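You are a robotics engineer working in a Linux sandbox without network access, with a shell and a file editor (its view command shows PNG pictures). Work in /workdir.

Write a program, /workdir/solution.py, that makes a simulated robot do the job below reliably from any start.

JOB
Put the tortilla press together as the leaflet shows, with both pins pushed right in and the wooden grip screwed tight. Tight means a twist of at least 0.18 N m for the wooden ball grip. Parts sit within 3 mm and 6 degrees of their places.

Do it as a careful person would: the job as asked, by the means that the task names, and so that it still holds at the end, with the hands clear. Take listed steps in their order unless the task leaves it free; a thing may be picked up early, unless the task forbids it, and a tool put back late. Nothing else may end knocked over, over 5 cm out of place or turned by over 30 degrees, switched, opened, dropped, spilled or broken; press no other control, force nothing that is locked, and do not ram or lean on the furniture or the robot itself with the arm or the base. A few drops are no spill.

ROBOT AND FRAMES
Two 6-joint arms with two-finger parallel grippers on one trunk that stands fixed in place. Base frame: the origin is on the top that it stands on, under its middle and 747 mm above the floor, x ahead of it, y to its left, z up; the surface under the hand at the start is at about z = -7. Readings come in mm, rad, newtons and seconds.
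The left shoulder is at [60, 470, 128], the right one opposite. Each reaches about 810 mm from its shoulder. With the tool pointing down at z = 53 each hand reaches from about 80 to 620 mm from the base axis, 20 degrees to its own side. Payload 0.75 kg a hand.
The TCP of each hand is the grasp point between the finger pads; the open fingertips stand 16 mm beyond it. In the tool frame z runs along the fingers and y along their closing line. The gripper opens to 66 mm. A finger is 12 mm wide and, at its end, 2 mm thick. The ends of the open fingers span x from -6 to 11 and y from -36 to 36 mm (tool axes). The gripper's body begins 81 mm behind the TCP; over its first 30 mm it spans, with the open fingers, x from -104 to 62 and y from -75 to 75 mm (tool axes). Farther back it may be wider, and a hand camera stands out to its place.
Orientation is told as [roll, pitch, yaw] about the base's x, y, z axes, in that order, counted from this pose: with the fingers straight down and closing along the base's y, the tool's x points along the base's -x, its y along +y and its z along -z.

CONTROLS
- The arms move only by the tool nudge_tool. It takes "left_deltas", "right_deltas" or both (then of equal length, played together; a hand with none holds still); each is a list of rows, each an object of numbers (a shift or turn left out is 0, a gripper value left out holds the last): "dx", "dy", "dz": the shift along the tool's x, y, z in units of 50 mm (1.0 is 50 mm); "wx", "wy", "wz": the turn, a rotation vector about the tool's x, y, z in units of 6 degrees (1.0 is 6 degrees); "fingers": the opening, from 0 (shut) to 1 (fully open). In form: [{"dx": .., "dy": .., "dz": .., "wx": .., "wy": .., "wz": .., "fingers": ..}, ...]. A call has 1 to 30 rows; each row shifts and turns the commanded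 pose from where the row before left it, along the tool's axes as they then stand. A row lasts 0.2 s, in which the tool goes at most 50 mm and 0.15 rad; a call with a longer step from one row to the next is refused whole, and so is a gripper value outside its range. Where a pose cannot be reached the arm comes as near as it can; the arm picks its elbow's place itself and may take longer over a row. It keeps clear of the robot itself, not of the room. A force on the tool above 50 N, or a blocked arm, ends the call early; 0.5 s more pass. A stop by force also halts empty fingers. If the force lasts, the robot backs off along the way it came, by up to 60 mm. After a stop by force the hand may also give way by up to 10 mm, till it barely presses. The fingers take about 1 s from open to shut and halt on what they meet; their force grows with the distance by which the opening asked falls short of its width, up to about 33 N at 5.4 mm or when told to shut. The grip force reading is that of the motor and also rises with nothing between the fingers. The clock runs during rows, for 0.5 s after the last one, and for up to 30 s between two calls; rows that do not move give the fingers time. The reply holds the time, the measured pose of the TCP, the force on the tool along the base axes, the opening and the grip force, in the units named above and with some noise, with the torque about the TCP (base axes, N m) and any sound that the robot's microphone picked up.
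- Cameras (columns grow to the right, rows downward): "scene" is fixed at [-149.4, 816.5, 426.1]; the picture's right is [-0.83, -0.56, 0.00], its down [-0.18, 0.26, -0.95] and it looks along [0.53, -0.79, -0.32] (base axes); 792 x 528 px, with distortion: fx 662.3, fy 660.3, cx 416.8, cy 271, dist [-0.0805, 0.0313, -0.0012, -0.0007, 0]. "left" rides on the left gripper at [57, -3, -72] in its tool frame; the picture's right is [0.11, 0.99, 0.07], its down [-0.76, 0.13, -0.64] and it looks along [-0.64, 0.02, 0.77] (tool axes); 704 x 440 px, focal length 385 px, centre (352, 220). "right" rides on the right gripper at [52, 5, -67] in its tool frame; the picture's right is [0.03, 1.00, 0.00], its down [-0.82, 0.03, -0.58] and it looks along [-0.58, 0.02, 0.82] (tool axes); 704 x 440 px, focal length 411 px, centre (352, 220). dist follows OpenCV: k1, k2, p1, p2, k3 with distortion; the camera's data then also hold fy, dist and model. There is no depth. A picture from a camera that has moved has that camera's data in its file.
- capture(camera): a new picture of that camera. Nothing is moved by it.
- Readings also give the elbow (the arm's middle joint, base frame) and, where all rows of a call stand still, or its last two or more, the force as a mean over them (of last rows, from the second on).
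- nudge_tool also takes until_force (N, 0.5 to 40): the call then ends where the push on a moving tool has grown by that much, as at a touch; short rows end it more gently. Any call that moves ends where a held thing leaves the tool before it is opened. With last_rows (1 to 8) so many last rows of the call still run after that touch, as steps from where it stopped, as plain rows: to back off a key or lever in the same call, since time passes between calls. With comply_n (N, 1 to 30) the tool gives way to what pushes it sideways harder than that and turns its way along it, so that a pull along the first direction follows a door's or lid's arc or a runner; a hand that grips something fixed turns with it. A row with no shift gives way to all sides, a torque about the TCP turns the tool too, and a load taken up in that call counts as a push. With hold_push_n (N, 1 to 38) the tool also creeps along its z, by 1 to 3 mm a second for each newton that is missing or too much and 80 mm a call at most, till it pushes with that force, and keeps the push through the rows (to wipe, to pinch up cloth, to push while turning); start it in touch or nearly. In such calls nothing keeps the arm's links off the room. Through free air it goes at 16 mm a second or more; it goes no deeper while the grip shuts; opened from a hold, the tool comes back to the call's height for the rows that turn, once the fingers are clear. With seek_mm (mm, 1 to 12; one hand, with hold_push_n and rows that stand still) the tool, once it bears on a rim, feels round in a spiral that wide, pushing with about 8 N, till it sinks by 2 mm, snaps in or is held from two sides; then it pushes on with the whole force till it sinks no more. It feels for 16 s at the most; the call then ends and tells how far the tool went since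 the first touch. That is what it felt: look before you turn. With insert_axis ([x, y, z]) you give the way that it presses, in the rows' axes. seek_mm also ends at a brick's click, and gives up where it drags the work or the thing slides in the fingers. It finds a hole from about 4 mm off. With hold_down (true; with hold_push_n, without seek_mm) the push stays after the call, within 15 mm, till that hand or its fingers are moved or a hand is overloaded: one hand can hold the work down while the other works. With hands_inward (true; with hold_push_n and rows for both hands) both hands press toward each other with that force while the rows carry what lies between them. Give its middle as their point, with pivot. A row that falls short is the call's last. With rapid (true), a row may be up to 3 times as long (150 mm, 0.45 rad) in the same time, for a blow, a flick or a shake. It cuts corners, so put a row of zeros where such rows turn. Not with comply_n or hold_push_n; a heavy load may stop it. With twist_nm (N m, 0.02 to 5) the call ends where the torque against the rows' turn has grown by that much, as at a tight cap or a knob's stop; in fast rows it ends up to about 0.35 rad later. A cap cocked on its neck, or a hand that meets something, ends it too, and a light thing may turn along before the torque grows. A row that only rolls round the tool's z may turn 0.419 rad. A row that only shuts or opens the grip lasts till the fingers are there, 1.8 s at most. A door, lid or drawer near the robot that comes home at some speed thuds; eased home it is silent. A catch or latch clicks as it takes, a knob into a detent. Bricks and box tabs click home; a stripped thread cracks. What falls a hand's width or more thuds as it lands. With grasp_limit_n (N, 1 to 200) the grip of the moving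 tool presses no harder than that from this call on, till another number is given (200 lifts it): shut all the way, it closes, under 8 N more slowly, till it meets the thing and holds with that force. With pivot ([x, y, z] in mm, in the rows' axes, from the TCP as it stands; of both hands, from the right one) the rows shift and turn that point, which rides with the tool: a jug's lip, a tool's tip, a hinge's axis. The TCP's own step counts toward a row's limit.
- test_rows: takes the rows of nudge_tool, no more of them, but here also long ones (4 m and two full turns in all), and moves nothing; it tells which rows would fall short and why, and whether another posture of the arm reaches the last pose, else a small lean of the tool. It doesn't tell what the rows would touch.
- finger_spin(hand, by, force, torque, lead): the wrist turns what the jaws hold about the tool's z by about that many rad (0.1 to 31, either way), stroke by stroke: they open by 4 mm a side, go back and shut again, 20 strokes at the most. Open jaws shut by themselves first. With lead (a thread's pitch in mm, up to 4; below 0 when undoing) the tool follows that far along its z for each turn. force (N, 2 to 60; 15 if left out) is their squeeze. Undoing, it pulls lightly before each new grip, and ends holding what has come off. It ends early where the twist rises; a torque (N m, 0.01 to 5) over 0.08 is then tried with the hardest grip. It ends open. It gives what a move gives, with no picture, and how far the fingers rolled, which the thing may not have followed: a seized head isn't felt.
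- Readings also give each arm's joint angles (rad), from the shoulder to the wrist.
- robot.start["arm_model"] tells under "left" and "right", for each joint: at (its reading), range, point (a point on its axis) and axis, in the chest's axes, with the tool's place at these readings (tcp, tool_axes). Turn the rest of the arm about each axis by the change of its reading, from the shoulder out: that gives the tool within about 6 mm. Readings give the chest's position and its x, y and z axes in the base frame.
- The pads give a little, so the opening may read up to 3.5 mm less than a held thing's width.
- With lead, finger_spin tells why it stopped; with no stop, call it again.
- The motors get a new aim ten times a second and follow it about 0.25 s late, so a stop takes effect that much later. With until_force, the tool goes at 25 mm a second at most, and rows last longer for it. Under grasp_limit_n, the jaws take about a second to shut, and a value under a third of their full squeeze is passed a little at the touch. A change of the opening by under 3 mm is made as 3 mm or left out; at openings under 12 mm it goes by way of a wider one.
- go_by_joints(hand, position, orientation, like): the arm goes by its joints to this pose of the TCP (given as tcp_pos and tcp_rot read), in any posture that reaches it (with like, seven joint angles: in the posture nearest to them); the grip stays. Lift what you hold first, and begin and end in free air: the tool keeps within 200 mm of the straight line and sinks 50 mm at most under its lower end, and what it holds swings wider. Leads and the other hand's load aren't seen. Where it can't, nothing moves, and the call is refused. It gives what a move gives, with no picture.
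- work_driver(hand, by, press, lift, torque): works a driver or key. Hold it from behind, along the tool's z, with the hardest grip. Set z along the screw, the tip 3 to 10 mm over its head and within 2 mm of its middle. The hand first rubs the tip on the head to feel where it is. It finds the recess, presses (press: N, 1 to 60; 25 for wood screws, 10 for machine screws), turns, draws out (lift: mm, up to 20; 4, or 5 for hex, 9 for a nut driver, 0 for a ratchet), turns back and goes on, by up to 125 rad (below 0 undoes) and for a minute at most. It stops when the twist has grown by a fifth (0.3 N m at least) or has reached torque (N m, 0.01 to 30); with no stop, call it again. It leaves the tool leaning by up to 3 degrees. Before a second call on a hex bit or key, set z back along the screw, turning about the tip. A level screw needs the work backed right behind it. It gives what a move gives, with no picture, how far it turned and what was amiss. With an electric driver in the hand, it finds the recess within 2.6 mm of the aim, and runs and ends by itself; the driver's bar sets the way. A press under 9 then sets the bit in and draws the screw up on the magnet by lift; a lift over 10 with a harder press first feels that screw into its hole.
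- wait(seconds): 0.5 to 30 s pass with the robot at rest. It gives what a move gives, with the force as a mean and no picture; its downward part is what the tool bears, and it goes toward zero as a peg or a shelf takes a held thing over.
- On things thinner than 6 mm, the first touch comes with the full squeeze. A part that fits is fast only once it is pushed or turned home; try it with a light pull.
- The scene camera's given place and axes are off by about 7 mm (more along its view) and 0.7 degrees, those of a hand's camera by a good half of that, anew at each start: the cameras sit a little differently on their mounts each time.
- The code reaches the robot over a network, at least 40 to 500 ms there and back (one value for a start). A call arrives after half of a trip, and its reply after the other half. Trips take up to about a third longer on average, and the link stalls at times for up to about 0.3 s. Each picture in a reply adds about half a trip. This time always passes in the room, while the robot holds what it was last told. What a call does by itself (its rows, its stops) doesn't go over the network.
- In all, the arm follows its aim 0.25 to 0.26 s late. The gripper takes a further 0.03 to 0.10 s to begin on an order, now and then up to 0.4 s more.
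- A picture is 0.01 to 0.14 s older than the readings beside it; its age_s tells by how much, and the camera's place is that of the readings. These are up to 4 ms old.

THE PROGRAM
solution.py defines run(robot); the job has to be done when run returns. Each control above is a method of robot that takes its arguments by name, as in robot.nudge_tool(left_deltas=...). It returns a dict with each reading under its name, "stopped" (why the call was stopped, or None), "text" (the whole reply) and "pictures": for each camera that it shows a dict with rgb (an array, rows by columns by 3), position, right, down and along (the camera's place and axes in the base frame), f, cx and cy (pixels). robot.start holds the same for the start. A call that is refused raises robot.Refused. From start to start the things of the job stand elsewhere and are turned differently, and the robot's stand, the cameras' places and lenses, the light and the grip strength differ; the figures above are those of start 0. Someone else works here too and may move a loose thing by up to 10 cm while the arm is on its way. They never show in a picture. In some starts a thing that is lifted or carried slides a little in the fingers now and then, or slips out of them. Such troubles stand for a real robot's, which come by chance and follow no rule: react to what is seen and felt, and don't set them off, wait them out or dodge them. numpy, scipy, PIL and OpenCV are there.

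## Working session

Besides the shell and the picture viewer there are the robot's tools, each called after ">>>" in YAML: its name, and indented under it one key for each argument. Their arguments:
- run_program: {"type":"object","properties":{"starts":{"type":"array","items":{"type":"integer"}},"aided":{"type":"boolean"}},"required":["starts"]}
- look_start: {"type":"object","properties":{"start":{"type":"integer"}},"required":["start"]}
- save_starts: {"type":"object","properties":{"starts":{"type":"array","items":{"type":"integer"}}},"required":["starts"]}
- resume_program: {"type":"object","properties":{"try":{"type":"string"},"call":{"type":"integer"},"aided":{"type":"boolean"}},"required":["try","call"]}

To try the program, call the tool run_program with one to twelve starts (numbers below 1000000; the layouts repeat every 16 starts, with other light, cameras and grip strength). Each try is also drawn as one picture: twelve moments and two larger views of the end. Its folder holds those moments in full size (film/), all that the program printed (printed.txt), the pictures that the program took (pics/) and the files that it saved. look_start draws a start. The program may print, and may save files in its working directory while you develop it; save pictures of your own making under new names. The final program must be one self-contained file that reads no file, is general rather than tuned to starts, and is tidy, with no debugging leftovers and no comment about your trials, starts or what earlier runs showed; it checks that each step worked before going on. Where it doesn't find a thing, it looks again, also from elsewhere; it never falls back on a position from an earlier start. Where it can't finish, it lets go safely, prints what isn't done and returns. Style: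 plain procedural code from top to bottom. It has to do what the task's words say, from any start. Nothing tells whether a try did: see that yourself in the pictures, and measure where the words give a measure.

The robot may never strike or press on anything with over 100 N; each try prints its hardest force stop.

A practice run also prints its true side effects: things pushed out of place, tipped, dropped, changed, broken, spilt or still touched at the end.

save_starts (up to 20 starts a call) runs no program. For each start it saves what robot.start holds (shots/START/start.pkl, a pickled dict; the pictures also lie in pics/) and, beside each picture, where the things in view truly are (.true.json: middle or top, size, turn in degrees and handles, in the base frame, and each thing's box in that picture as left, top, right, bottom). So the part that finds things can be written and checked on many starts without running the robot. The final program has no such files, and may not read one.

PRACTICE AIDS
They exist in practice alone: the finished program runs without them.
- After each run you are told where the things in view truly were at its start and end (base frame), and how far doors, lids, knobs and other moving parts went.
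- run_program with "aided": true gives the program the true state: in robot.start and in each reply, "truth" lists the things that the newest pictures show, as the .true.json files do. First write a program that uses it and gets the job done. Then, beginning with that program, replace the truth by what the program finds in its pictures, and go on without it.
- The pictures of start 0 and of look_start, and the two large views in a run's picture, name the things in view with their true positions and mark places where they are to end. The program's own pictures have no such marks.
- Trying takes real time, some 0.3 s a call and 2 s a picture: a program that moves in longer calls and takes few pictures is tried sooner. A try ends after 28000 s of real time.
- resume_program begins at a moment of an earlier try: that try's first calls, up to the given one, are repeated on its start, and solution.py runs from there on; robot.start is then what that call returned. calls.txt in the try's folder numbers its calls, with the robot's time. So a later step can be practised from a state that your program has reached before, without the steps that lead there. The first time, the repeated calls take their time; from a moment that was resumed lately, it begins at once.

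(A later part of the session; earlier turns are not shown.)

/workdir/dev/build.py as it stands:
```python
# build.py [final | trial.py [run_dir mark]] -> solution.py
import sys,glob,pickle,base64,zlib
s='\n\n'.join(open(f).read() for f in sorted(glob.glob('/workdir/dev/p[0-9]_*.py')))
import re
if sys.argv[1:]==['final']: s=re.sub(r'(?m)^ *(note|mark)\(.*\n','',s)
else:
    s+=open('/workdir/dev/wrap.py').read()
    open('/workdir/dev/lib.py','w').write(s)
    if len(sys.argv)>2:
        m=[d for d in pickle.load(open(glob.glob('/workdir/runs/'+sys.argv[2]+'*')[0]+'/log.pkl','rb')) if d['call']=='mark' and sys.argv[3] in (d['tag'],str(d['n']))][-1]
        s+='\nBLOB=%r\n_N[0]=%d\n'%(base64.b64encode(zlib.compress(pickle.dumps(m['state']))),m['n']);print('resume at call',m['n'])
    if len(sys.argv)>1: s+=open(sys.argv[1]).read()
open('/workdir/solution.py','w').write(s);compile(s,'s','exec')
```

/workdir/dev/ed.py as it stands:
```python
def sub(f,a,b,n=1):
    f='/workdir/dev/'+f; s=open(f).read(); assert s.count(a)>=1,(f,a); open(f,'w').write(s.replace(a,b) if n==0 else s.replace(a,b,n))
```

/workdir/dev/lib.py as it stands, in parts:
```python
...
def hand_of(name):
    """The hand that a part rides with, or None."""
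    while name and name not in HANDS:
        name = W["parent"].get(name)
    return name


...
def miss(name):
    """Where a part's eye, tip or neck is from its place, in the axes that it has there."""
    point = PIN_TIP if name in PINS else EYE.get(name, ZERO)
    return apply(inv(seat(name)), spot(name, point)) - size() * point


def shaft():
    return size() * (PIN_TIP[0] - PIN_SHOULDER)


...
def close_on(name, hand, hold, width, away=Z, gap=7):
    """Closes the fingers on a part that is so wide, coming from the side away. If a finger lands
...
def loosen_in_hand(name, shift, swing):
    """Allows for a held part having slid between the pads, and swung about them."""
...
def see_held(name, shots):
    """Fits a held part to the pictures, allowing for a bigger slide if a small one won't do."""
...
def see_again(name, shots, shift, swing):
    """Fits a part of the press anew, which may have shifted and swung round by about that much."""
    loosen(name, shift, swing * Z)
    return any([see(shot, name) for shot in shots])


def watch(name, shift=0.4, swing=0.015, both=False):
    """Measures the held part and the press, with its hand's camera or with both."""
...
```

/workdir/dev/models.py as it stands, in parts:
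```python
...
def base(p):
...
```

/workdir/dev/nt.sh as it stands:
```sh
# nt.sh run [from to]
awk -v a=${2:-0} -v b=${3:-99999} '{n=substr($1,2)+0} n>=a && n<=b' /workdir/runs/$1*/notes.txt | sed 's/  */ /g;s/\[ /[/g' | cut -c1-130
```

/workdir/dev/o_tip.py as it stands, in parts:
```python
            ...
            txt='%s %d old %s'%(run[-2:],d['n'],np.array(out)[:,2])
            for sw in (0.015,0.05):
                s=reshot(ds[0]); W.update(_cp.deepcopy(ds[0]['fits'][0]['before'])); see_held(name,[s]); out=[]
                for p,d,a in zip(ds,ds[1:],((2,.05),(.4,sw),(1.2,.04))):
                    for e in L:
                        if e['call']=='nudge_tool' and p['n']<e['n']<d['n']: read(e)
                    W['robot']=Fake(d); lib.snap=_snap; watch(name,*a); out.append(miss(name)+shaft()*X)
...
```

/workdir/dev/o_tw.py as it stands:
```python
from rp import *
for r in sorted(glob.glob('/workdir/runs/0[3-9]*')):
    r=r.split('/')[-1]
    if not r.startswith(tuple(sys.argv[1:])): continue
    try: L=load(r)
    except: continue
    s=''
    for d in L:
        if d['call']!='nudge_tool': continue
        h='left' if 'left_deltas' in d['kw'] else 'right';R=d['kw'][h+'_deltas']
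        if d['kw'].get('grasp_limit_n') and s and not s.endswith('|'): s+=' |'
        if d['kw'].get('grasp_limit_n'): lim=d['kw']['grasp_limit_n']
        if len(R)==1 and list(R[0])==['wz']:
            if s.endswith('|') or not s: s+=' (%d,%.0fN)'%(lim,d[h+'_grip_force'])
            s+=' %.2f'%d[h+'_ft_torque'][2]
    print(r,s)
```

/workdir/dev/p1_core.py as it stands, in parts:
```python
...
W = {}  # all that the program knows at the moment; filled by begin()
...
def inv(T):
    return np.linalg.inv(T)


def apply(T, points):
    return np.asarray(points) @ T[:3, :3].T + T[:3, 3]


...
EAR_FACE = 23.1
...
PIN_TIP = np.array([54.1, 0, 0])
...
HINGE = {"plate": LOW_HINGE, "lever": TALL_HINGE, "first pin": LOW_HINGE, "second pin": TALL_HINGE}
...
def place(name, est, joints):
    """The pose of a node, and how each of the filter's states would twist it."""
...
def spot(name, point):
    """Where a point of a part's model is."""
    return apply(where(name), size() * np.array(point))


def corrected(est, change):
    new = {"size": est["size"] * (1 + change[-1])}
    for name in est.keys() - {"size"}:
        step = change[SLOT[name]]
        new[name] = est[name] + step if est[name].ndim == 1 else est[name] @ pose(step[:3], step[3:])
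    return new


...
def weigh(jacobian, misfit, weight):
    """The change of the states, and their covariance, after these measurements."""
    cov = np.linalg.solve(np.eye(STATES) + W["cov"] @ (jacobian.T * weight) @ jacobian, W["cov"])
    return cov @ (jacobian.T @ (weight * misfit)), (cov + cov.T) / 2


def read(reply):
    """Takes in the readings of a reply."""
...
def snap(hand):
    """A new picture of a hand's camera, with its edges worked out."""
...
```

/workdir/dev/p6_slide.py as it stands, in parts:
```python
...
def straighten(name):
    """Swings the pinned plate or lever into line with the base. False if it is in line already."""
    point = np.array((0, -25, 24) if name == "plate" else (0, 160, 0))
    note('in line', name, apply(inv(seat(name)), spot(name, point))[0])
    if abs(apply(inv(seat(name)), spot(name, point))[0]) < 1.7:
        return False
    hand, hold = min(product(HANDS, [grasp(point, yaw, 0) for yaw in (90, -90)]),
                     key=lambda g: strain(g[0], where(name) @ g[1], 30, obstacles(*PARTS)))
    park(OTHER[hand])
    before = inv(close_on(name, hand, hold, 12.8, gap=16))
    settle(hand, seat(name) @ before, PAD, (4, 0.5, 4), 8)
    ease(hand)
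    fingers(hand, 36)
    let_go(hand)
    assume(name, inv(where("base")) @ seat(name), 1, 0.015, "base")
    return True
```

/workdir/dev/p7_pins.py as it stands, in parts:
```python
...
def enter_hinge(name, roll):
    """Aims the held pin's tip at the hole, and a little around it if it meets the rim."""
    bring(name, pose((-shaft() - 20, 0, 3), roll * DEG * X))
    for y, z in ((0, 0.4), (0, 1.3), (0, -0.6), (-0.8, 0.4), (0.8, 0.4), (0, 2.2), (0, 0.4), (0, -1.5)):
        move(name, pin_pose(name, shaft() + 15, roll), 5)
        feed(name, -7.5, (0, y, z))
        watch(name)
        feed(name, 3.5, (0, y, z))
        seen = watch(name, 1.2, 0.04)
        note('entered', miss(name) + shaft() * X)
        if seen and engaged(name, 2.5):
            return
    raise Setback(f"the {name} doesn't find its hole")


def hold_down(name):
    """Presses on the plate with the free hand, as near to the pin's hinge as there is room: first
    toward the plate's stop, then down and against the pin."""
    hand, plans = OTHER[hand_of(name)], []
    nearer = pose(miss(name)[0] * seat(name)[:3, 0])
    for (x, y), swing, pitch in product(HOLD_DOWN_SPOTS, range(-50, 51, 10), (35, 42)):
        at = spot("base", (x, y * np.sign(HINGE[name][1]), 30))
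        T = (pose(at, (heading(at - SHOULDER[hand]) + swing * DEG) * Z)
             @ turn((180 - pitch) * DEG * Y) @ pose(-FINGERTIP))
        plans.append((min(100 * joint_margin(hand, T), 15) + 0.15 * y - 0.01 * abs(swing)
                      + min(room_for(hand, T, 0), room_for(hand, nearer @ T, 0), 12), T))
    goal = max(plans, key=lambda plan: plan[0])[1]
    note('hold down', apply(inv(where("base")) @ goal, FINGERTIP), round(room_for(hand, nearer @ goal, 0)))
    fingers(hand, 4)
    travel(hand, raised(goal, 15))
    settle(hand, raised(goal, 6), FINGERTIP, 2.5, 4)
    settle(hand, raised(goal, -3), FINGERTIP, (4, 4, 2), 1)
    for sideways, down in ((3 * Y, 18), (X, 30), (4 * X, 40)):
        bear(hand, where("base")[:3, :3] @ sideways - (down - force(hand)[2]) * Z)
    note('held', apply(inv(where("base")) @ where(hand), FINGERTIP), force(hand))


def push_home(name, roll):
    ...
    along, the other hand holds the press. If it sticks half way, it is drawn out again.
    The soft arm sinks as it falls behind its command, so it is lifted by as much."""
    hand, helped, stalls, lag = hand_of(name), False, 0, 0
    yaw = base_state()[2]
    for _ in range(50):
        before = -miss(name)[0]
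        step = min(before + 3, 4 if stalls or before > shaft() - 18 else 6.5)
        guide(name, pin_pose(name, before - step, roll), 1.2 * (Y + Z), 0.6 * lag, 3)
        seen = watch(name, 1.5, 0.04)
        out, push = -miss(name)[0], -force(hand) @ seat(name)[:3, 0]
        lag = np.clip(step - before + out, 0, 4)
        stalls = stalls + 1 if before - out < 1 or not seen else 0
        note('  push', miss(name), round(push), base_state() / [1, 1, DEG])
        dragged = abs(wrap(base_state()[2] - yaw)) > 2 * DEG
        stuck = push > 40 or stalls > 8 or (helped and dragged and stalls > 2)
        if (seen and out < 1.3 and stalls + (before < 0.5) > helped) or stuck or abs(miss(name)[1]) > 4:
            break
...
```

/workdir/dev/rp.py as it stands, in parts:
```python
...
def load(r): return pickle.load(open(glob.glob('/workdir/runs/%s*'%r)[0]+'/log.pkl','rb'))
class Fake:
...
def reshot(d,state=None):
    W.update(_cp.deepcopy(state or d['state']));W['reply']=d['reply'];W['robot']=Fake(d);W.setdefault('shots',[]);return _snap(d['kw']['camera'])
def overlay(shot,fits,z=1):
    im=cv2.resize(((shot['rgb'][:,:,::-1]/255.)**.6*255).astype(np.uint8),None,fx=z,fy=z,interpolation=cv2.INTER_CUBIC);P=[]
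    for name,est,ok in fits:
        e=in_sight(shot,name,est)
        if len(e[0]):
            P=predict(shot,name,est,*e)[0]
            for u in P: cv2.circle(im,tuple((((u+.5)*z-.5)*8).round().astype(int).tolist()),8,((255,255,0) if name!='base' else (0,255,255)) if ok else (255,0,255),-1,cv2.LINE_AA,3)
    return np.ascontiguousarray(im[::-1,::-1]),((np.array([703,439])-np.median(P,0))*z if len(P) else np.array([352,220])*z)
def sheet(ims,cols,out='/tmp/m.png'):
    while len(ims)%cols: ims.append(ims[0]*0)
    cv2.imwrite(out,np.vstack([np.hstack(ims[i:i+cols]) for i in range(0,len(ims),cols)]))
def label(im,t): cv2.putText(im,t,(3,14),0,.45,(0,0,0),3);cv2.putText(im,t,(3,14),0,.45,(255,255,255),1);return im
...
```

```bash
cd /workdir/dev; python3 - <<'E'
from ed import sub
sub('o_tip.py',"for d,a in zip(ds[1:],","for p,d,a in zip(ds,ds[1:],")
sub('o_tip.py',"W['reply']['t']<e['t']<d['t']","p['n']<e['n']<d['n']")
E
grep -n "PIN_SHAPE = " -A4 p1_core.py; python3 o_tip.py 039 035 034
```

```text
159:PIN_SHAPE = shape(cone(X, ZERO, (-9.1, -7.6), (7.6, 8.88), 1.5, rims=(0,)),
160-                  cone(X, ZERO, (-7.6, PIN_SHOULDER), (8.88, 8.88), 1.5, rims=(1,)),
161-                  cone(X, ZERO, (PIN_SHOULDER, 50.5), (3.05, 3.05), rims=()),
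162-                  cone(X, ZERO, (50.5, PIN_TIP[0]), (3.05, 1.1), 1.0))
163-SHAPES = {
45 139 old [5.8 1.4 0.7]  [5.5 0.9 1.1]  [5.5 0.9 1.1] [3.3 0.4 1.1]
45 279 old [4.1 0.7 0.6]  [4.2 0.7 0.6]  [4.2 0.7 0.6] [5.8 0.1 0.6]
45 722 old [-0.3  1.2  1.6]  [-0.5  0.7  1.5]  [-0.5  0.7  1.4] [5.3 0.5 1.4]
46 149 old [7.6 0.4 2.7]  [ 6.6 -0.7  2.7]  [ 6.6 -0.7  2.7] [ 4.1 -0.1  2.7]
46 292 old [1.2 0.5 0.3]  [1.4 0.4 0.2]  [1.4 0.4 0.2] [4.4 0.5 0.2]
47 176 old [-3.4  0.4  0.1]  [-3.2  0.6 -0.5]  [-3.2  0.6 -0.5] [ 4.2 -0.5 -0.5]
47 298 old [ 4.  -0.1 -0.3]  [ 3.9 -0.2 -0.4]  [ 3.9 -0.2 -0.4] [ 4.6  0.3 -0.4]
51 142 old [5.2 0.1 0.7]  [5.3 0.1 0.6]  [5.3 0.1 0.6] [3.7 0.2 0.6]
51 284 old [5.2 0.2 1. ]  [5.1 0.1 1. ]  [5.1 0.1 1. ] [4.3 0.1 1. ]
52 148 old [4.3 1.1 1.1]  [3.7 0.1 1. ]  [3.7 0.1 1. ] [2.9 0.4 1. ]
52 271 old [5.9 0.2 0.4]  [ 5.  -0.5  0.3]  [ 5.  -0.5  0.3] [ 3.6 -0.1  0.3]
52 503 old [-5.3  1.6  0.4]  [-5.1  1.8  0.4]  [-5.1  1.7  0.4] [ 3.3 -0.7  0.4]
54 155 old [ 4.7 -1.6  1.4]  [ 3.5 -2.6  0.6]  [ 3.5 -2.6  0.6] [3.  0.1 0.6]
54 329 old [5.8 0.7 1.3]  [ 4.3 -0.3  1.1]  [ 4.3 -0.2  1.1] [ 2.9 -0.   1.1]
54 573 old [1.1 0.4 0.9]  [ 0.5 -0.1  0.9]  [ 0.5 -0.1  0.9] [3.6 0.  0.9]
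61 142 old [ 3.4 -0.1 -0.3]  [ 3.4 -0.  -0.2]  [ 3.4  0.  -0.2] [ 4.4 -0.  -0.2]
61 280 old [1.7 1.8 0. ]  [ 1.5  1.4 -0.1]  [ 1.5  1.5 -0.1] [ 4.  -0.2 -0.1]
48 141 old [4.7 1.4 1.6]  [5.3 1.6 1.7]  [5.3 1.5 1.7] [ 3.5 -0.6  1.7]
48 270 old [-7.6 -0.7 -0.2]  [-7.4 -0.7  0.4]  [-7.4 -0.6  0.4] [ 3.6 -0.8  0.4]
49 215 old [4.9 0.1 2.2]  [ 4.4 -0.5  1.8]  [ 4.4 -0.5  1.8] [ 0.3 -0.3  1.8]
49 423 old [4.4 0.9 1.1]  [4.3 0.9 1.2]  [4.3 0.9 1.2] [5.  0.1 1.2]
53 166 old [4.5 1.1 1.7]  [10.5  6.8  7.1]  [10.5  6.8  7.1] [ 0.7 -0.2  7.1]
53 328 old [3.4 1.3 1.3]  [2.8 0.7 1.2]  [2.8 0.7 1.2] [ 4.6 -0.1  1.2]
53 501 old [-6.7  2.5  0.2]  [-5.7  2.7  0.2]  [-5.7  2.8  0.2] [6.  0.4 0.2]
53 689 old [-3.1 -0.8  1.6]  [-3.9 -1.3  1.5]  [-3.9 -1.2  1.5] [ 5.7 -0.1  1.5]
55 153 old [5.3 2.4 1.5]  [5.3 2.3 1.6]  [5.3 2.6 1.6] [3.9 0.1 1.6]
55 292 old [-21.2   1.3   1.5]  [-21.4   0.7   1.1]  [-21.4   0.7   1.1] [ 3.3 -0.4  1.1]
56 147 old [7.6 0.1 1.1]  [ 7.5 -0.   1.3]  [ 7.5 -0.   1.3] [ 3.6 -0.1  1.3]
56 375 old [10.2  1.4 -0.4]  [ 2.  -7.9 -8.9]  [2.  1.9 1.3] [ 3.6 -0.2  1.3]
58 149 old [5.2 0.9 1.3]  [ 4.2 -0.2  0.3]  [ 4.2 -0.2  0.3] [ 3.8 -0.2  0.3]
58 325 old [-3.   0.7  1.1]  [-3.3  0.2  1.1]  [-3.3  0.3  1.1] [4.8 0.7 1.1]
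59 179 old [6.2 1.  1.2]  [5.6 0.1 1.3]  [5.6 0.1 0.4] [ 3.8 -0.4  0.4]
59 353 old [-3.2  0.3  1.7]  [-3.2  0.2  0.9]  [-3.2  0.2  0.9] [3.6 0.4 0.9]
60 175 old [ 7.7 -0.7 -1. ]  [ 7.9 -0.6 -0.6]  [ 7.9 -0.5 -0.7] [ 4.1 -0.3 -0.7]
60 300 old [-6.1  0.2 -1. ]  [-5.9  0.3 -1.1]  [-5.9  0.3 -1.1] [ 4.6 -0.  -1.1]
63 187 old [ 1.   0.1 -1.4]  [ 1.1  0.3 -0.6]  [1.1 0.3 0.1] [ 3.3 -0.2  0.1]
63 288 old [4.1 0.8 0.6]  [4.2 1.  0.7]  [4.2 1.  0.7] [3.6 0.8 0.7]
```

```bash
cd /workdir/dev; sed -i 's/(0.015,0.05)/(0.05,0.1,0.16)/' o_tip.py; python3 o_tip.py 039 035 034 033 | sed 's/  */ /g;s/\[ /[/g' | awk '{print $1,$2,"old",$5,"|",$8,$11,$14,"|",$9,$12,$15}' | tr -d ']' | paste - - 
```

```text
35 99 old 0.5 | -7.4 -8.4 -8.2 | -9.4 -9.3 -9.2	35 325 old 0.3 | 0.3 0.3 0.3 | 0.6 0.6 0.6
35 504 old 1.7 | [5.8  1. | 1.3 [5.8 	36 216 old 0.9 | -0.4 -0.5 -0.5 | 1.2 1.2 1.2
36 364 old -0.6 | -0.6 -0.6 [-2.2 | 0.9 1. -0.6	36 566 old 1.6 | [-1.7 [-1.7 [-1.7 | 0.8 0.8 0.8
38 137 old 0.9 | 0.4 0.4 0.4 | 1.1 1.1 1.1	38 239 old 0.3 | 0.1 0.1 0.1 | -0.1 -0.1 -0.1
40 136 old 2.8 | 2.8 2.8 2.8 | 1.1 1.1 1.1	40 391 old 0.5 | 0.6 0.6 0.6 | 0.5 0.5 0.6
41 210 old -0.1 | 0.2 0.2 [9.9 | 1.5 1. 0.2	41 349 old 0.9 | 0.5 0.5 0.5 | 1.5 1.5 1.5
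42 135 old 1.8 | 1.9 1.9 1.9 | 1.6 1.6 1.6	42 294 old -0. | 0.3 0.3 0.3 | -1.2 -1.2 -1.2
45 139 old 1.4 | 0.9 0.9 0.9 | 1.1 1.1 1.1	45 279 old 0.7 | 0.7 0.7 0.7 | 0.6 0.6 0.7
45 722 old 1.2 | 0.7 0.7 0.7 | 1.4 1.4 1.4	46 149 old 0.4 | -0.7 -0.7 -0.7 | 2.7 2.7 2.7
46 292 old 0.5 | 0.4 0.4 0.4 | 0.2 0.2 0.2	47 176 old 0.4 | 0.6 0.6 0.6 | -0.5 -0.5 -0.5
47 298 old -0.1 | -0.2 -0.1 -0.1 | -0.4 -0.4 -0.3	51 142 old 0.1 | 0.1 0.2 0.2 | 0.6 0.5 0.7
51 284 old 0.2 | [5.1  1. | 0.1 [5.1 	52 148 old 1.1 | 0.1 [3.7  | 1. 0.1 [3.7
52 271 old 0.2 | -0.5 -0.5 -0.5 | 0.3 0.3 0.3	52 503 old 1.6 | 1.7 1.7 1.7 | 0.4 0.4 0.4
54 155 old -1.6 | -2.6 -2.6 -2.6 | 0.6 0.6 0.6	54 329 old 0.7 | -0.2 -0.2 -0.2 | 1.1 1.1 1.1
54 573 old 0.4 | -0.1 -0.1 -0.1 | 0.9 0.9 0.9	61 142 old -0.1 | 0. 0. 0. | -0.2 -0.3 -0.3
61 280 old 1.8 | [1.5 [1.5 [1.5 | 1.5 1.5 1.5	48 141 old 1.4 | 1.5 1.5 1.5 | 1.7 1.7 1.7
48 270 old -0.7 | -0.6 -0.6 -0.6 | 0.4 0.4 0.4	49 215 old 0.1 | -0.5 -0.5 -0.5 | 1.8 1.8 1.8
49 423 old 0.9 | 0.9 0.9 0.9 | 1.2 1.2 1.1	53 166 old 1.1 | 6.8 6.8 6.8 | 7.1 7.1 7.1
53 328 old 1.3 | 0.7 0.7 0.7 | 1.2 1.2 1.2	53 501 old 2.5 | 2.8 2.8 2.8 | 0.2 0.2 0.3
53 689 old -0.8 | -1.2 -1.2 -1.2 | 1.5 1.5 1.5	55 153 old 2.4 | 2.6 2.6 2.6 | 1.6 1.6 0.3
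55 292 old 1.3 | 0.7 0.7 0.7 | 1.1 1.1 1.1	56 147 old 0.1 | -0. -0. -0. | 1.3 1.3 1.3
56 375 old 1.4 | 1.9 1.9 1.9 | 1.3 -0.5 1.3	58 149 old 0.9 | -0.2 -0.2 -0.2 | 0.3 0.3 0.3
58 325 old 0.7 | 0.3 0.3 [-3.3 | 1.1 1. 0.2	59 179 old 1. | 0.1 0.1 0.1 | 0.4 1.2 0.5
59 353 old 0.3 | 0.2 0.2 0.2 | 0.9 0.9 0.9	60 175 old -0.7 | [7.9 [7.9 [7.9 | -0.5 -0.5 -0.5
60 300 old 0.2 | [-5.9 [-5.9 [-5.9 | 0.3 0.3 0.3	63 187 old 0.1 | 0.3 0.3 0.3 | 0.1 0.2 0.1
63 288 old 0.8 | 1. 1. 1. | 0.7 0.7 0.6	
```

```bash
cd /workdir/dev; python3 rp.py 2 039_start53:340,342,344,346,348,360,364,368,378,503,505,703
```

```text
(no output)
```

View /tmp/m.png

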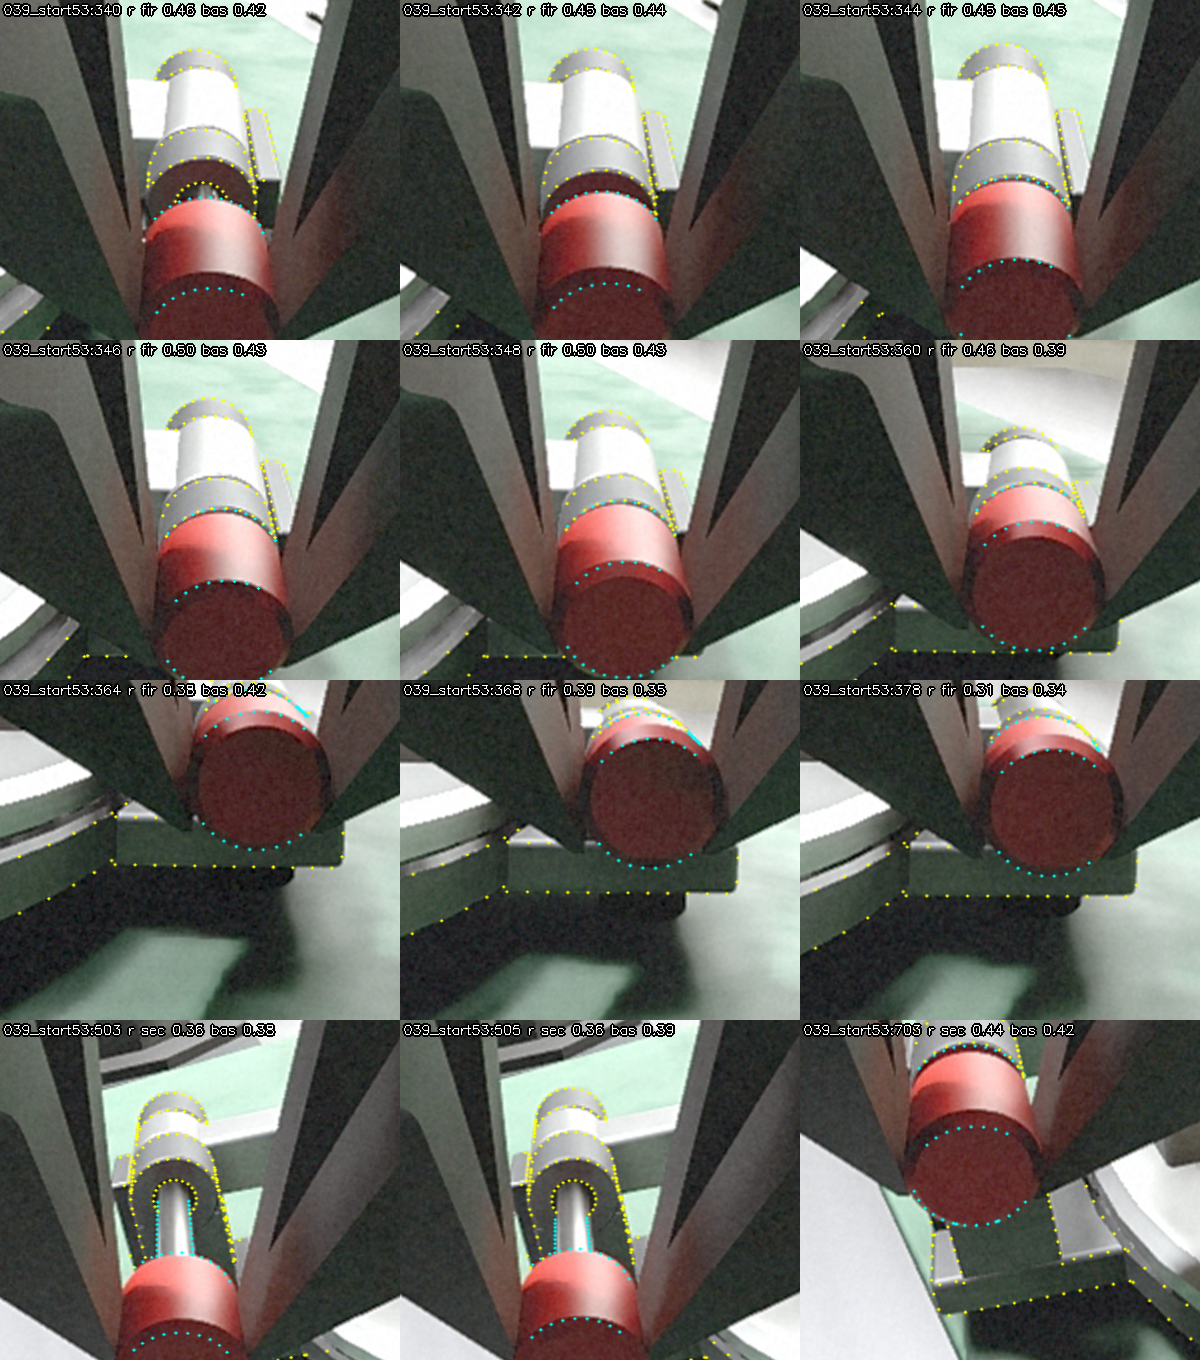

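```bash
cd /workdir/dev; python3 - <<'E'
from ed import sub
sub('p1_core.py','(7.6, 8.88), 1.5, rims=(0,)),','(7.6, 8.88), 1.5),')
sub('p7_pins.py','''        watch(name)
''','''        watch(name, 0.4, 0.08)
''')
sub('p7_pins.py','''def hold_down(name):''','''def watch_in_bore(name):
    """Measures the press and the held pin, knowing that the pin's shaft runs through the near ear."""
    shot = snap(hand_of(name))
    seen = see_again("base", [shot], (1.5, 1.5, 0), 0.013)
    loosen_in_hand(name, 1.5, 0.04)
    if miss(name)[0] + shaft() > 5:
        (pin, pin_basis), (base, base_basis) = (place(part, W["est"], W["joints"]) for part in (name, "base"))
        mouth = spot("base", HINGE[name] + EAR_FACE * X)
        pairs = list(product((apply(pin, apply(inv(pin), mouth) * X), spot(name, PIN_TIP)), base[:3, 1:3].T))
        jacobian = np.array([[*d, *np.cross(p, d)] for p, d in pairs]) @ (pin_basis - base_basis)
        change, W["cov"] = weigh(jacobian, np.array([(mouth - p) @ d for p, d in pairs]), 1 / 0.5 ** 2)
        W["est"] = corrected(W["est"], change)
    return see_held(name, [shot]) and seen


def hold_down(name):''')
sub('p7_pins.py','seen = watch(name, 1.5, 0.04)','seen = watch_in_bore(name)')
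sub('p7_pins.py','            watch(name, 1.5, 0.04)','            watch_in_bore(name)')
E
python3 build.py; cat > o_bore.py <<'E'
from rp import *
import re
lib.see=_see; lib.snap=_snap
ims=[]
for run in sorted(sum([glob.glob('/workdir/runs/%s*'%a) for a in sys.argv[1:]],[])):
    if not os.path.exists(run+'/log.pkl'): continue
    L=pickle.load(open(run+'/log.pkl','rb')); T=open(run+'/notes.txt').read()
    push={int(a):np.array(b.split(),float) for a,b in re.findall(r'\[(\d+)\] +push \[(.*?)\]',T)}
    marks=[m for m in L if m['call']=='mark']
    for m,m2 in zip(marks,marks[1:]):
        if m['tag'].endswith('pin held'):
            name=m['tag'][:-5]; ns=[n for n in push if m['n']<n<m2['n']]
            if not ns: continue
            res=[]
            for d in L:
                if d['call']=='mark' or not m['n']<=d['n']<=ns[-1]: continue
                if d['n']==m['n']:
                    s=reshot(d); W.update(_cp.deepcopy(d['fits'][0]['before'])); see_held(name,[s])
                elif d['call']=='nudge_tool': read(d)
                elif d['fits'] and d['fits'][0]['name']==name:
                    W['robot']=Fake(d)
                    if d['n']>=ns[0]: watch_in_bore(name)
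                    else: watch(name,1.5,.06)
                    if d['n'] in ns: res.append((*miss(name),*push[d['n']]))
            res=np.array(res); chk=[b.split()[0] for a,b in re.findall(r'\[(\d+)\] checked .*? \[(.*?)\]',T) if m['n']<int(a)<=m2['n']]
            f=lambda v:' '.join('%.1f'%x for x in v)
            print(run[-2:],ns[-1],'old',f(res[-3:,3]),'| new',f(res[-3:,0]),'| chk',*chk,'| z',f([res[:,5].min(),res[:,5].max()]),'->',f([res[:,2].min(),res[:,2].max()]),flush=True)
E
(python3 o_bore.py 039 > /tmp/a.txt & python3 o_bore.py 034 035 033 > /tmp/b.txt; wait); cat /tmp/a.txt /tmp/b.txt
```

```text
48 180 old -4.4 0.6 0.8 | new -5.0 -0.4 -0.5 | chk -0.5 | z -1.5 1.5 -> -0.3 1.4
48 308 old -0.8 -0.1 0.2 | new -0.8 -0.5 -0.2 | chk -0.4 | z -1.3 0.7 -> -1.0 -0.0
49 261 old -4.6 -0.3 -0.4 | new -4.6 -0.4 -0.5 | chk -0.2 | z -0.8 1.9 -> -0.2 0.0
49 454 old -4.5 -0.2 -0.3 | new -4.3 -0.2 -0.3 | chk -0.4 | z -0.9 0.9 -> -0.2 0.1
53 378 old -2.9 -2.7 -3.0 | new 0.7 1.2 0.9 | chk -0.5 | z -4.0 1.0 -> -0.1 0.7
53 550 old -11.2 -11.0 -11.2 | new 0.2 0.3 0.0 | chk | z -4.2 1.2 -> 0.1 0.8
53 707 old -4.8 -0.7 -0.4 | new -3.2 -0.5 -0.4 | chk -0.3 | z 0.0 3.9 -> -0.2 0.3
55 191 old -4.4 0.5 0.7 | new -4.3 0.3 0.2 | chk -0.4 | z -0.9 1.5 -> -0.3 0.5
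55 332 old -2.5 0.2 0.4 | new -2.1 0.0 0.1 | chk -0.4 | z -1.4 1.6 -> -0.4 0.9
56 169 old -3.4 0.4 0.4 | new -3.7 0.0 0.1 | chk -0.4 | z -0.6 1.3 -> -0.2 0.1
56 395 old -2.8 -0.0 -0.5 | new -3.1 -0.4 -0.5 | chk -0.3 | z -1.5 -0.1 -> -0.4 -0.1
58 167 old -5.6 0.2 0.2 | new -6.0 -0.1 -0.3 | chk -2.2 -2.3 | z -0.3 1.3 -> -0.2 0.2
58 205 old 0.4 0.9 | new 0.0 0.1 | chk -0.5 | z -1.2 -0.1 -> -0.2 -0.1
58 357 old -0.9 0.3 0.5 | new -1.1 -0.2 -0.1 | chk -0.5 | z -0.2 1.1 -> -0.3 -0.1
59 201 old -2.5 -0.3 -0.3 | new -1.9 -0.3 -0.3 | chk -0.7 | z -0.6 1.3 -> -0.2 0.1
59 375 old -6.7 -0.5 -0.6 | new -6.6 -0.6 -0.6 | chk -0.4 | z 0.0 1.1 -> -0.2 0.0
60 211 old -0.6 -0.5 -0.5 | new -0.5 -0.3 -0.3 | chk -0.6 | z -1.2 0.5 -> -0.2 0.0
60 336 old -5.6 -0.4 -0.3 | new -5.7 -0.4 -0.4 | chk -0.3 | z -0.8 0.2 -> -0.5 -0.0
63 209 old -4.3 -0.5 -0.6 | new -5.0 -0.5 -0.3 | chk -0.5 | z -1.6 0.7 -> -0.2 0.1
63 308 old -4.2 0.2 0.3 | new -4.3 -0.5 -0.3 | chk -0.5 | z -0.5 0.6 -> -0.3 0.1
63 530 old -0.0 -0.1 | new 0.1 -0.3 | chk -0.4 | z -0.6 -0.6 -> -0.2 -0.2
35 193 old -34.6 -34.6 -34.4 | new -35.2 -35.2 -34.9 | chk | z -2.6 -0.9 -> -2.0 0.1
35 354 old -5.0 0.6 0.6 | new -5.0 -0.0 -0.1 | chk -0.6 | z -1.1 0.8 -> -0.5 0.2
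35 533 old -4.1 -0.7 -0.7 | new -3.7 -0.6 -0.8 | chk -0.3 | z 0.7 2.7 -> -0.0 0.7
36 234 old -5.9 0.3 0.9 | new -6.4 -0.3 -0.2 | chk -0.5 | z -0.9 1.6 -> -0.4 0.1
36 464 old -30.8 -30.4 -30.4 | new -30.6 -30.5 -30.4 | chk | z -2.1 1.5 -> -0.3 0.8
36 584 old -5.6 -0.3 -0.4 | new -5.8 -0.5 -0.5 | chk -0.2 | z 0.4 1.4 -> -0.4 0.0
38 153 old -8.9 -1.9 -0.8 | new -9.1 -2.2 -1.0 | chk -0.6 | z -0.4 0.6 -> -0.0 0.1
38 257 old -2.2 -0.6 -0.5 | new -2.1 -0.7 -0.7 | chk -0.4 | z -0.3 1.2 -> -0.3 0.3
40 166 old -2.2 -1.6 -0.6 | new -2.8 -2.2 -0.5 | chk -0.5 | z -1.5 1.2 -> -0.3 0.0
40 407 old -6.1 -0.5 -0.5 | new -6.7 -0.5 -0.4 | chk -0.6 | z -1.2 0.6 -> -0.2 0.2
41 228 old -2.3 0.6 0.8 | new -2.3 0.2 0.3 | chk -0.6 | z -1.2 1.4 -> -0.3 0.2
41 367 old -4.8 -0.5 -0.7 | new -4.8 -0.4 -0.6 | chk -0.4 | z -0.2 1.3 -> -0.1 0.2
42 153 old -3.5 0.4 0.4 | new -3.8 0.1 0.0 | chk -0.4 | z -0.4 2.2 -> -0.1 0.2
42 312 old -2.2 -0.6 -0.3 | new -2.1 -0.5 -0.2 | chk -0.4 | z -1.0 0.8 -> -0.2 0.2
45 157 old -0.3 -1.4 -0.7 | new -0.5 -0.4 -0.1 | chk -0.7 | z -4.7 0.6 -> -0.1 0.4
45 365 old -33.8 -35.1 -33.9 | new -33.6 -34.7 -33.9 | chk | z -3.2 0.5 -> -0.3 0.3
45 738 old -6.8 -0.5 -0.6 | new -6.9 -0.4 -0.6 | chk -0.4 | z 0.3 1.7 -> -0.1 0.4
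46 165 old -4.6 -0.5 -0.7 | new -4.7 -0.5 -0.5 | chk -0.5 | z 0.2 1.9 -> 0.0 0.3
46 308 old -6.1 -1.1 -1.2 | new -6.0 -1.0 -1.0 | chk -0.5 | z -0.3 1.2 -> -0.2 0.3
47 210 old -3.7 -1.4 -0.5 | new 0.3 0.0 -0.2 | chk -0.8 | z -5.7 2.0 -> -0.2 0.9
47 314 old -7.9 0.1 -0.1 | new -8.3 -0.1 -0.2 | chk -0.4 | z -0.7 0.6 -> -0.1 0.1
51 173 old -2.2 0.2 0.2 | new -2.6 -0.2 -0.4 | chk -0.9 | z -0.8 0.2 -> -0.3 0.2
51 315 old -5.9 -0.7 -0.4 | new -6.4 -0.6 -0.4 | chk -0.6 | z -1.3 0.6 -> -0.4 0.1
52 163 old -44.9 -43.5 -43.4 | new -44.9 -43.5 -42.7 | chk | z -6.5 0.6 -> 0.1 0.8
52 302 old -3.5 -0.9 -0.5 | new -4.3 -0.5 -0.3 | chk -0.5 | z -1.5 1.4 -> -0.2 0.2
52 534 old -2.2 0.2 -0.3 | new -2.9 -0.6 -0.6 | chk -0.6 | z -1.6 0.2 -> -1.2 0.2
52 731 old 0.4 0.7 | new 0.1 0.1 | chk -0.5 | z -0.1 0.1 -> -0.0 -0.0
54 182 old -32.4 -32.8 -32.3 | new -32.9 -32.6 -32.1 | chk | z -7.9 0.4 -> -0.0 0.7
54 366 old -5.0 -4.8 -5.1 | new -6.3 -6.4 -6.5 | chk -6.9 -7.1 | z -3.1 1.1 -> -0.1 0.6
54 421 old -4.8 0.4 0.3 | new -4.9 -0.2 -0.3 | chk -0.5 | z -0.5 1.7 -> 0.0 0.3
54 604 old -3.3 -0.3 -0.6 | new -3.6 -0.4 -0.5 | chk -0.4 | z -1.0 1.0 -> -0.2 0.3
61 160 old -1.9 0.8 0.6 | new -2.8 -0.5 -0.5 | chk -0.9 | z -1.9 -0.6 -> -0.3 0.0
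61 296 old -8.2 -0.4 -0.3 | new -8.7 -0.5 -0.5 | chk -0.5 | z -0.2 1.6 -> -0.3 0.3
61 562 old -0.7 -0.7 | new -0.7 -0.6 | chk -0.5 | z 1.2 1.5 -> 0.3 0.4
```

```bash
cd /workdir/dev; python3 - <<'E'
from ed import sub
sub('p6_slide.py','close_on(name, hand, hold, 12.8, gap=16)','close_on(name, hand, hold, 14.5, gap=16)')
E
sh nt.sh 039_start55 335 | grep -v push | head -70; python3 o_tw.py 035 039
```

```text
[341] checked second pin [-0.4 0.3 0.4]
[341] == second pin t=747
[345] located base True [0.5 -0.4 0. ] [-0. 0. 1.] [0.35, 0.31]
[345] lies plate True [0.9 0.6 1.1] [0.1 0.1 -1.1]
[345] lies lever True [-0.7 -0.1 0.4] [-0.2 2.6 0.1]
[351] located grip True [2.7 15.6 -19.6] [-0.2 0.2 -1. ] [0.29, 0.21]
[351] slide [291.1 24.2 -112.7] 17 ('right', 72, 7, array([291.1, 15.5]), -117) 0
[363] closed on lever 1.40 [0.5 -0.2 -0.8]
[379] located base True [1.2 1.5 0. ] [-0. -0. 1.] [0.29, 0.28]
[384] not seen 384 base 0.14
[384] located base True [-0.3 1.1 -0.1] [0. -0. 1.] [0.29, 0.14]
[388] located base True [0.6 -0.7 0.1] [-0. -0. 1.] [0.27, 0.19]
[388] lies plate True [-1. 0.3 0.9] [0.2 0. -0.4]
[388] lies lever True [0.1 -0.2 0.2] [-0.2 2. -5.1]
[388] slid [290.1 17.9 -117.1]
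[392] located grip True [-5.9 3. 3.3] [-1. -0. 0.2] [0.11, 0.22]
[396] located grip False [0. 0. 0.] [-1. -0. 0.2] [0.14, 0.11]
[406] located grip True [3.5 3.3 -6.1] [-0.2 0.1 -1. ] [0.25, 0.19]
[408] not seen 408 grip 0.10
[408] == setback t=899
[418] located base True [-1.1 -1.1 0. ] [-0. -0. 1.] [0.35, 0.3]
[418] lies plate True [-1.4 0.6 1.1] [0.2 0. -0.1]
[418] lies lever True [0. -0.5 0.2] [-0.2 1.7 -5.1]
[418] == base known t=918
[422] located base True [0.7 0.6 -0. ] [-0. -0. 1.] [0.34, 0.3]
[422] lies plate True [-0.1 0.6 1.2] [0.1 -0. -0.7]
[422] lies lever True [0.1 -0.6 0.2] [-0.2 1.4 -5.1]
[427] located grip True [-6. 1.8 1.8] [-0.1 0.3 -0.9] [0.26, 0.14]
[431] located grip True [-3.1 2.6 1.5] [-0.2 0.3 -0.9] [0.22, 0.19]
[433] not seen 433 grip 0.13
[433] == setback t=960
[443] located base True [-0.2 0.1 -0. ] [-0. -0. 1.] [0.28, 0.25]
[443] lies plate True [-0.6 0.5 0.9] [0.1 -0. -0.8]
[443] lies lever True [-0.5 -0.2 0.3] [-0.2 1.3 -5.2]
[443] == base known t=980
[448] located base True [0.3 -0.8 -0. ] [-0. -0. 1.] [0.34, 0.3]
[448] lies plate True [0.7 0.7 1.1] [0.1 -0. -1.1]
[448] lies lever True [0. -0.6 0.1] [-0.2 1.2 -5.1]
[453] located grip True [5.5 -5. -3.8] [-0.1 0.4 -0.9] [0.26, 0.1]
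[457] located grip True [-4.7 3.9 5.5] [-0.1 0.3 -0.9] [0.2, 0.18]
[459] not seen 459 grip 0.17
[459] == setback t=1026
[469] located base True [0.5 0.1 -0. ] [-0. -0. 1.] [0.34, 0.28]
[469] lies plate True [0.6 0.8 1.3] [0.1 -0.1 -1. ]
[469] lies lever True [-0. -0.5 -0. ] [-0.2 1.1 -5.1]
[469] == base known t=1046
[473] located base True [-1.1 1.3 -0. ] [-0. -0. 1.] [0.34, 0.29]
[473] lies plate True [-0.3 0.6 1.3] [0.1 -0.1 -0.6]
[473] lies lever True [0. -0.6 0. ] [-0.2 1. -5.1]
[478] located grip True [4.5 -3.5 -4.6] [0. 0.5 -0.9] [0.25, 0.1]
[482] located grip True [-3.8 1.8 2.1] [0.2 0.7 -0.7] [0.23, 0.3]
[492] closed on grip -0.00 [-0.5 0.1 -0.8]
[494] == grip held t=1103
[510] closed on grip -1.10 [-1. -1. 0.3]
[514] == handed over t=1146
[520] not seen 520 base 0.00
[523] not seen 523 base 0.00
[534] not seen 534 base 0.00
[534] on stud [-0.3 0.7 3.6] [-0.9 -0.9] [0.2 -1. 33.6]
[534] == on stud t=1174
[539] stroke True [-0.4 0.7 3. ] [288.8 15.9 -116.7]
[553] stroke True [-0.4 0.6 2. ] [288.7 16.2 -116.8]
[558] stroke True [-0.6 0.5 1.2] [288.6 16.4 -116.8]
[566] stroke True [-0.7 0.4 0.1] [288.6 16.7 -116.8]
[576] twist 17 0.03 0.09
[583] twist 24 0.04 0.09
[586] stroke True [-0.7 0.4 -1.1] [288.3 16.9 -116.8]
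[588] ! stopped in row 7 (right hand): the torque grew by the amount asked; the commanded pose is now the measured one
[595] twist 17 0.21 0.09
[602] twist 24 0.24 0.09
035_start51  (12,0N) 0.04 0.03 0.05 0.05 0.03 0.09 0.06 | (17,16N) 0.09 0.11 0.08 0.09 0.10 0.14 | (24,19N) 0.15 0.08 0.14 0.16 0.17 0.18 | (200,33N) 0.24 0.17 0.20 0.17 0.19 0.24 | (200,32N) 0.23 0.24 0.23 0.24 0.20 0.24 | (17,16N) 0.08 0.21 0.22 0.25 0.23 0.23 | (24,20N) 0.21 0.26 0.29 0.27 0.33 0.41 -0.05 |
035_start52  (12,0N) 0.08 0.05 0.04 0.01 0.02 0.05 0.08 | (17,16N) 0.08 0.28 0.35 0.27 0.31 0.32 | (24,19N) 0.34 0.31 0.32 0.67 |
035_start54  (12,0N) 0.06 0.06 0.05 0.07 0.07 0.04 0.06 | (17,16N) 0.11 0.15 0.10 0.16 0.11 0.17 | (24,19N) 0.13 0.22 0.17 0.16 0.19 0.27 | (200,32N) 0.17 0.28 0.32 0.29 0.33 0.37 |
035_start61  (12,0N) 0.04 0.06 0.04 0.06 0.05 0.06 0.07 | (17,16N) 0.06 0.06 0.05 0.07 0.09 0.06 | (24,20N) 0.08 0.10 0.11 0.10 0.06 0.08 | (17,16N) 0.17 0.21 0.22 0.23 0.25 0.25 | (24,20N) 0.28 0.25 0.26 0.26 0.28 0.28 | (200,32N) 0.30 0.26 0.56 |
039_start48  (12,0N) 0.10 0.06 0.06 0.06 0.08 0.05 0.06 | (17,16N) 0.12 0.20 0.15 0.16 0.20 0.20 | (24,24N) 0.21 0.20 0.21 0.25 0.25 0.24 | (200,31N) 0.24 0.25 0.29 0.28 0.29 0.32 | (200,31N) 0.27 0.29 0.48 |
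039_start49  (12,0N) 0.07 0.07 0.05 0.05 0.04 0.06 0.07 | (17,16N) 0.06 0.09 0.06 0.07 0.10 0.09 | (24,19N) 0.07 0.06 0.12 0.07 0.11 0.08 | (200,32N) 0.07 0.08 0.08 0.09 0.09 0.10 | (17,16N) 0.15 0.20 0.47 |
039_start53  (12,0N) 0.01 0.04 0.06 0.08 0.05 0.08 0.03 | (17,16N) 0.07 0.28 0.26 0.25 0.28 0.39 |
039_start55  (12,0N) 0.05 0.05 0.09 0.08 0.06 0.05 0.03 | (17,16N) 0.07 0.07 0.07 0.07 0.10 0.12 | (24,20N) 0.11 0.10 0.09 0.07 0.13 0.07 | (17,16N) 0.22 0.24 0.27 0.23 0.22 0.30 | (24,19N) 0.19 0.29 0.30 0.24 0.25 0.33 | (200,32N) 0.36 0.38 0.37 0.37 0.37 0.36 |
039_start56  (12,0N) 0.05 0.06 0.05 0.02 0.05 0.03 0.04 | (17,16N) 0.06 0.25 0.24 0.20 0.26 0.22 | (24,19N) 0.26 0.24 0.24 0.50 |
039_start58  (12,0N) 0.06 0.02 0.02 0.07 0.06 0.00 0.06 | (17,16N) 0.11 0.06 0.07 0.08 0.06 0.02 | (24,20N) 0.06 0.06 0.09 0.08 0.08 0.05 | (17,15N) 0.13 0.24 0.23 0.21 0.39 0.45 |
039_start59  (12,0N) 0.07 0.05 0.06 0.10 0.04 0.06 0.06 | (17,16N) 0.11 0.20 0.19 0.21 0.25 0.25 | (24,19N) 0.40 |
039_start60  (12,0N) 0.05 0.05 0.05 0.06 0.03 0.04 0.04 | (17,16N) 0.15 0.21 0.16 0.34 0.39 0.35 |
039_start63  (12,0N) 0.02 0.03 0.04 0.04 0.03 0.07 0.03 | (17,16N) 0.04 0.23 0.20 0.22 0.19 0.22 | (24,20N) 0.26 0.28 0.29 0.26 0.26 0.28 | (200,33N) 0.31 0.29 0.29 0.55 |
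```

```bash
cd /workdir/dev; python3 build.py; python3 - <<'E'
from rp import *
L=load('039_start55');ims=[]
print([t for t in L[0]['start']['truth'] if 'grip' in t['name']])
for d in L:
    if d['call']=='capture' and d['n'] in (349,351,404,406,408,433,459,482,484,494):
        s=reshot(d)
        if d['fits']: W['est']=d['fits'][-1]['est']
        else:
            nx=[e for e in L if e['call']=='capture' and e['n']>d['n']]; W['est']=nx[1]['state']['est'] if d['n'] in(349,404) else nx[0]['state']['est']
        im,c=overlay(s,[('grip',W['est'],True)],2)
        ims.append(label(cv2.getRectSubPix(im,(290,330),tuple(map(float,c))),str(d['n'])))
        print(d['n'],[(t['centre'],t['tilt']) for t in d['truth'] if 'grip' in t['name']])
sheet(ims,5)
E
```

```text
[{'name': 'wooden ball grip', 'centre': [264.0, 422.0, 15.0], 'size': [34.0, 34.0, 39.0], 'yaw': -179.0, 'tilt': 129, 'foot_top_z': [-15.0, 44.0]}]
349 [([264.0, 422.0, 15.0], 129)]
351 [([264.0, 422.0, 15.0], 129)]
404 [([264.0, 422.0, 15.0], 129)]
406 [([264.0, 422.0, 15.0], 129)]
408 [([264.0, 422.0, 15.0], 129)]
433 [([264.0, 422.0, 15.0], 129)]
459 [([264.0, 422.0, 15.0], 129)]
482 [([264.0, 422.0, 15.0], 129)]
484 [([264.0, 422.0, 15.0], 129)]
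494 [([262.0, 421.0, 48.0], 127)]
```

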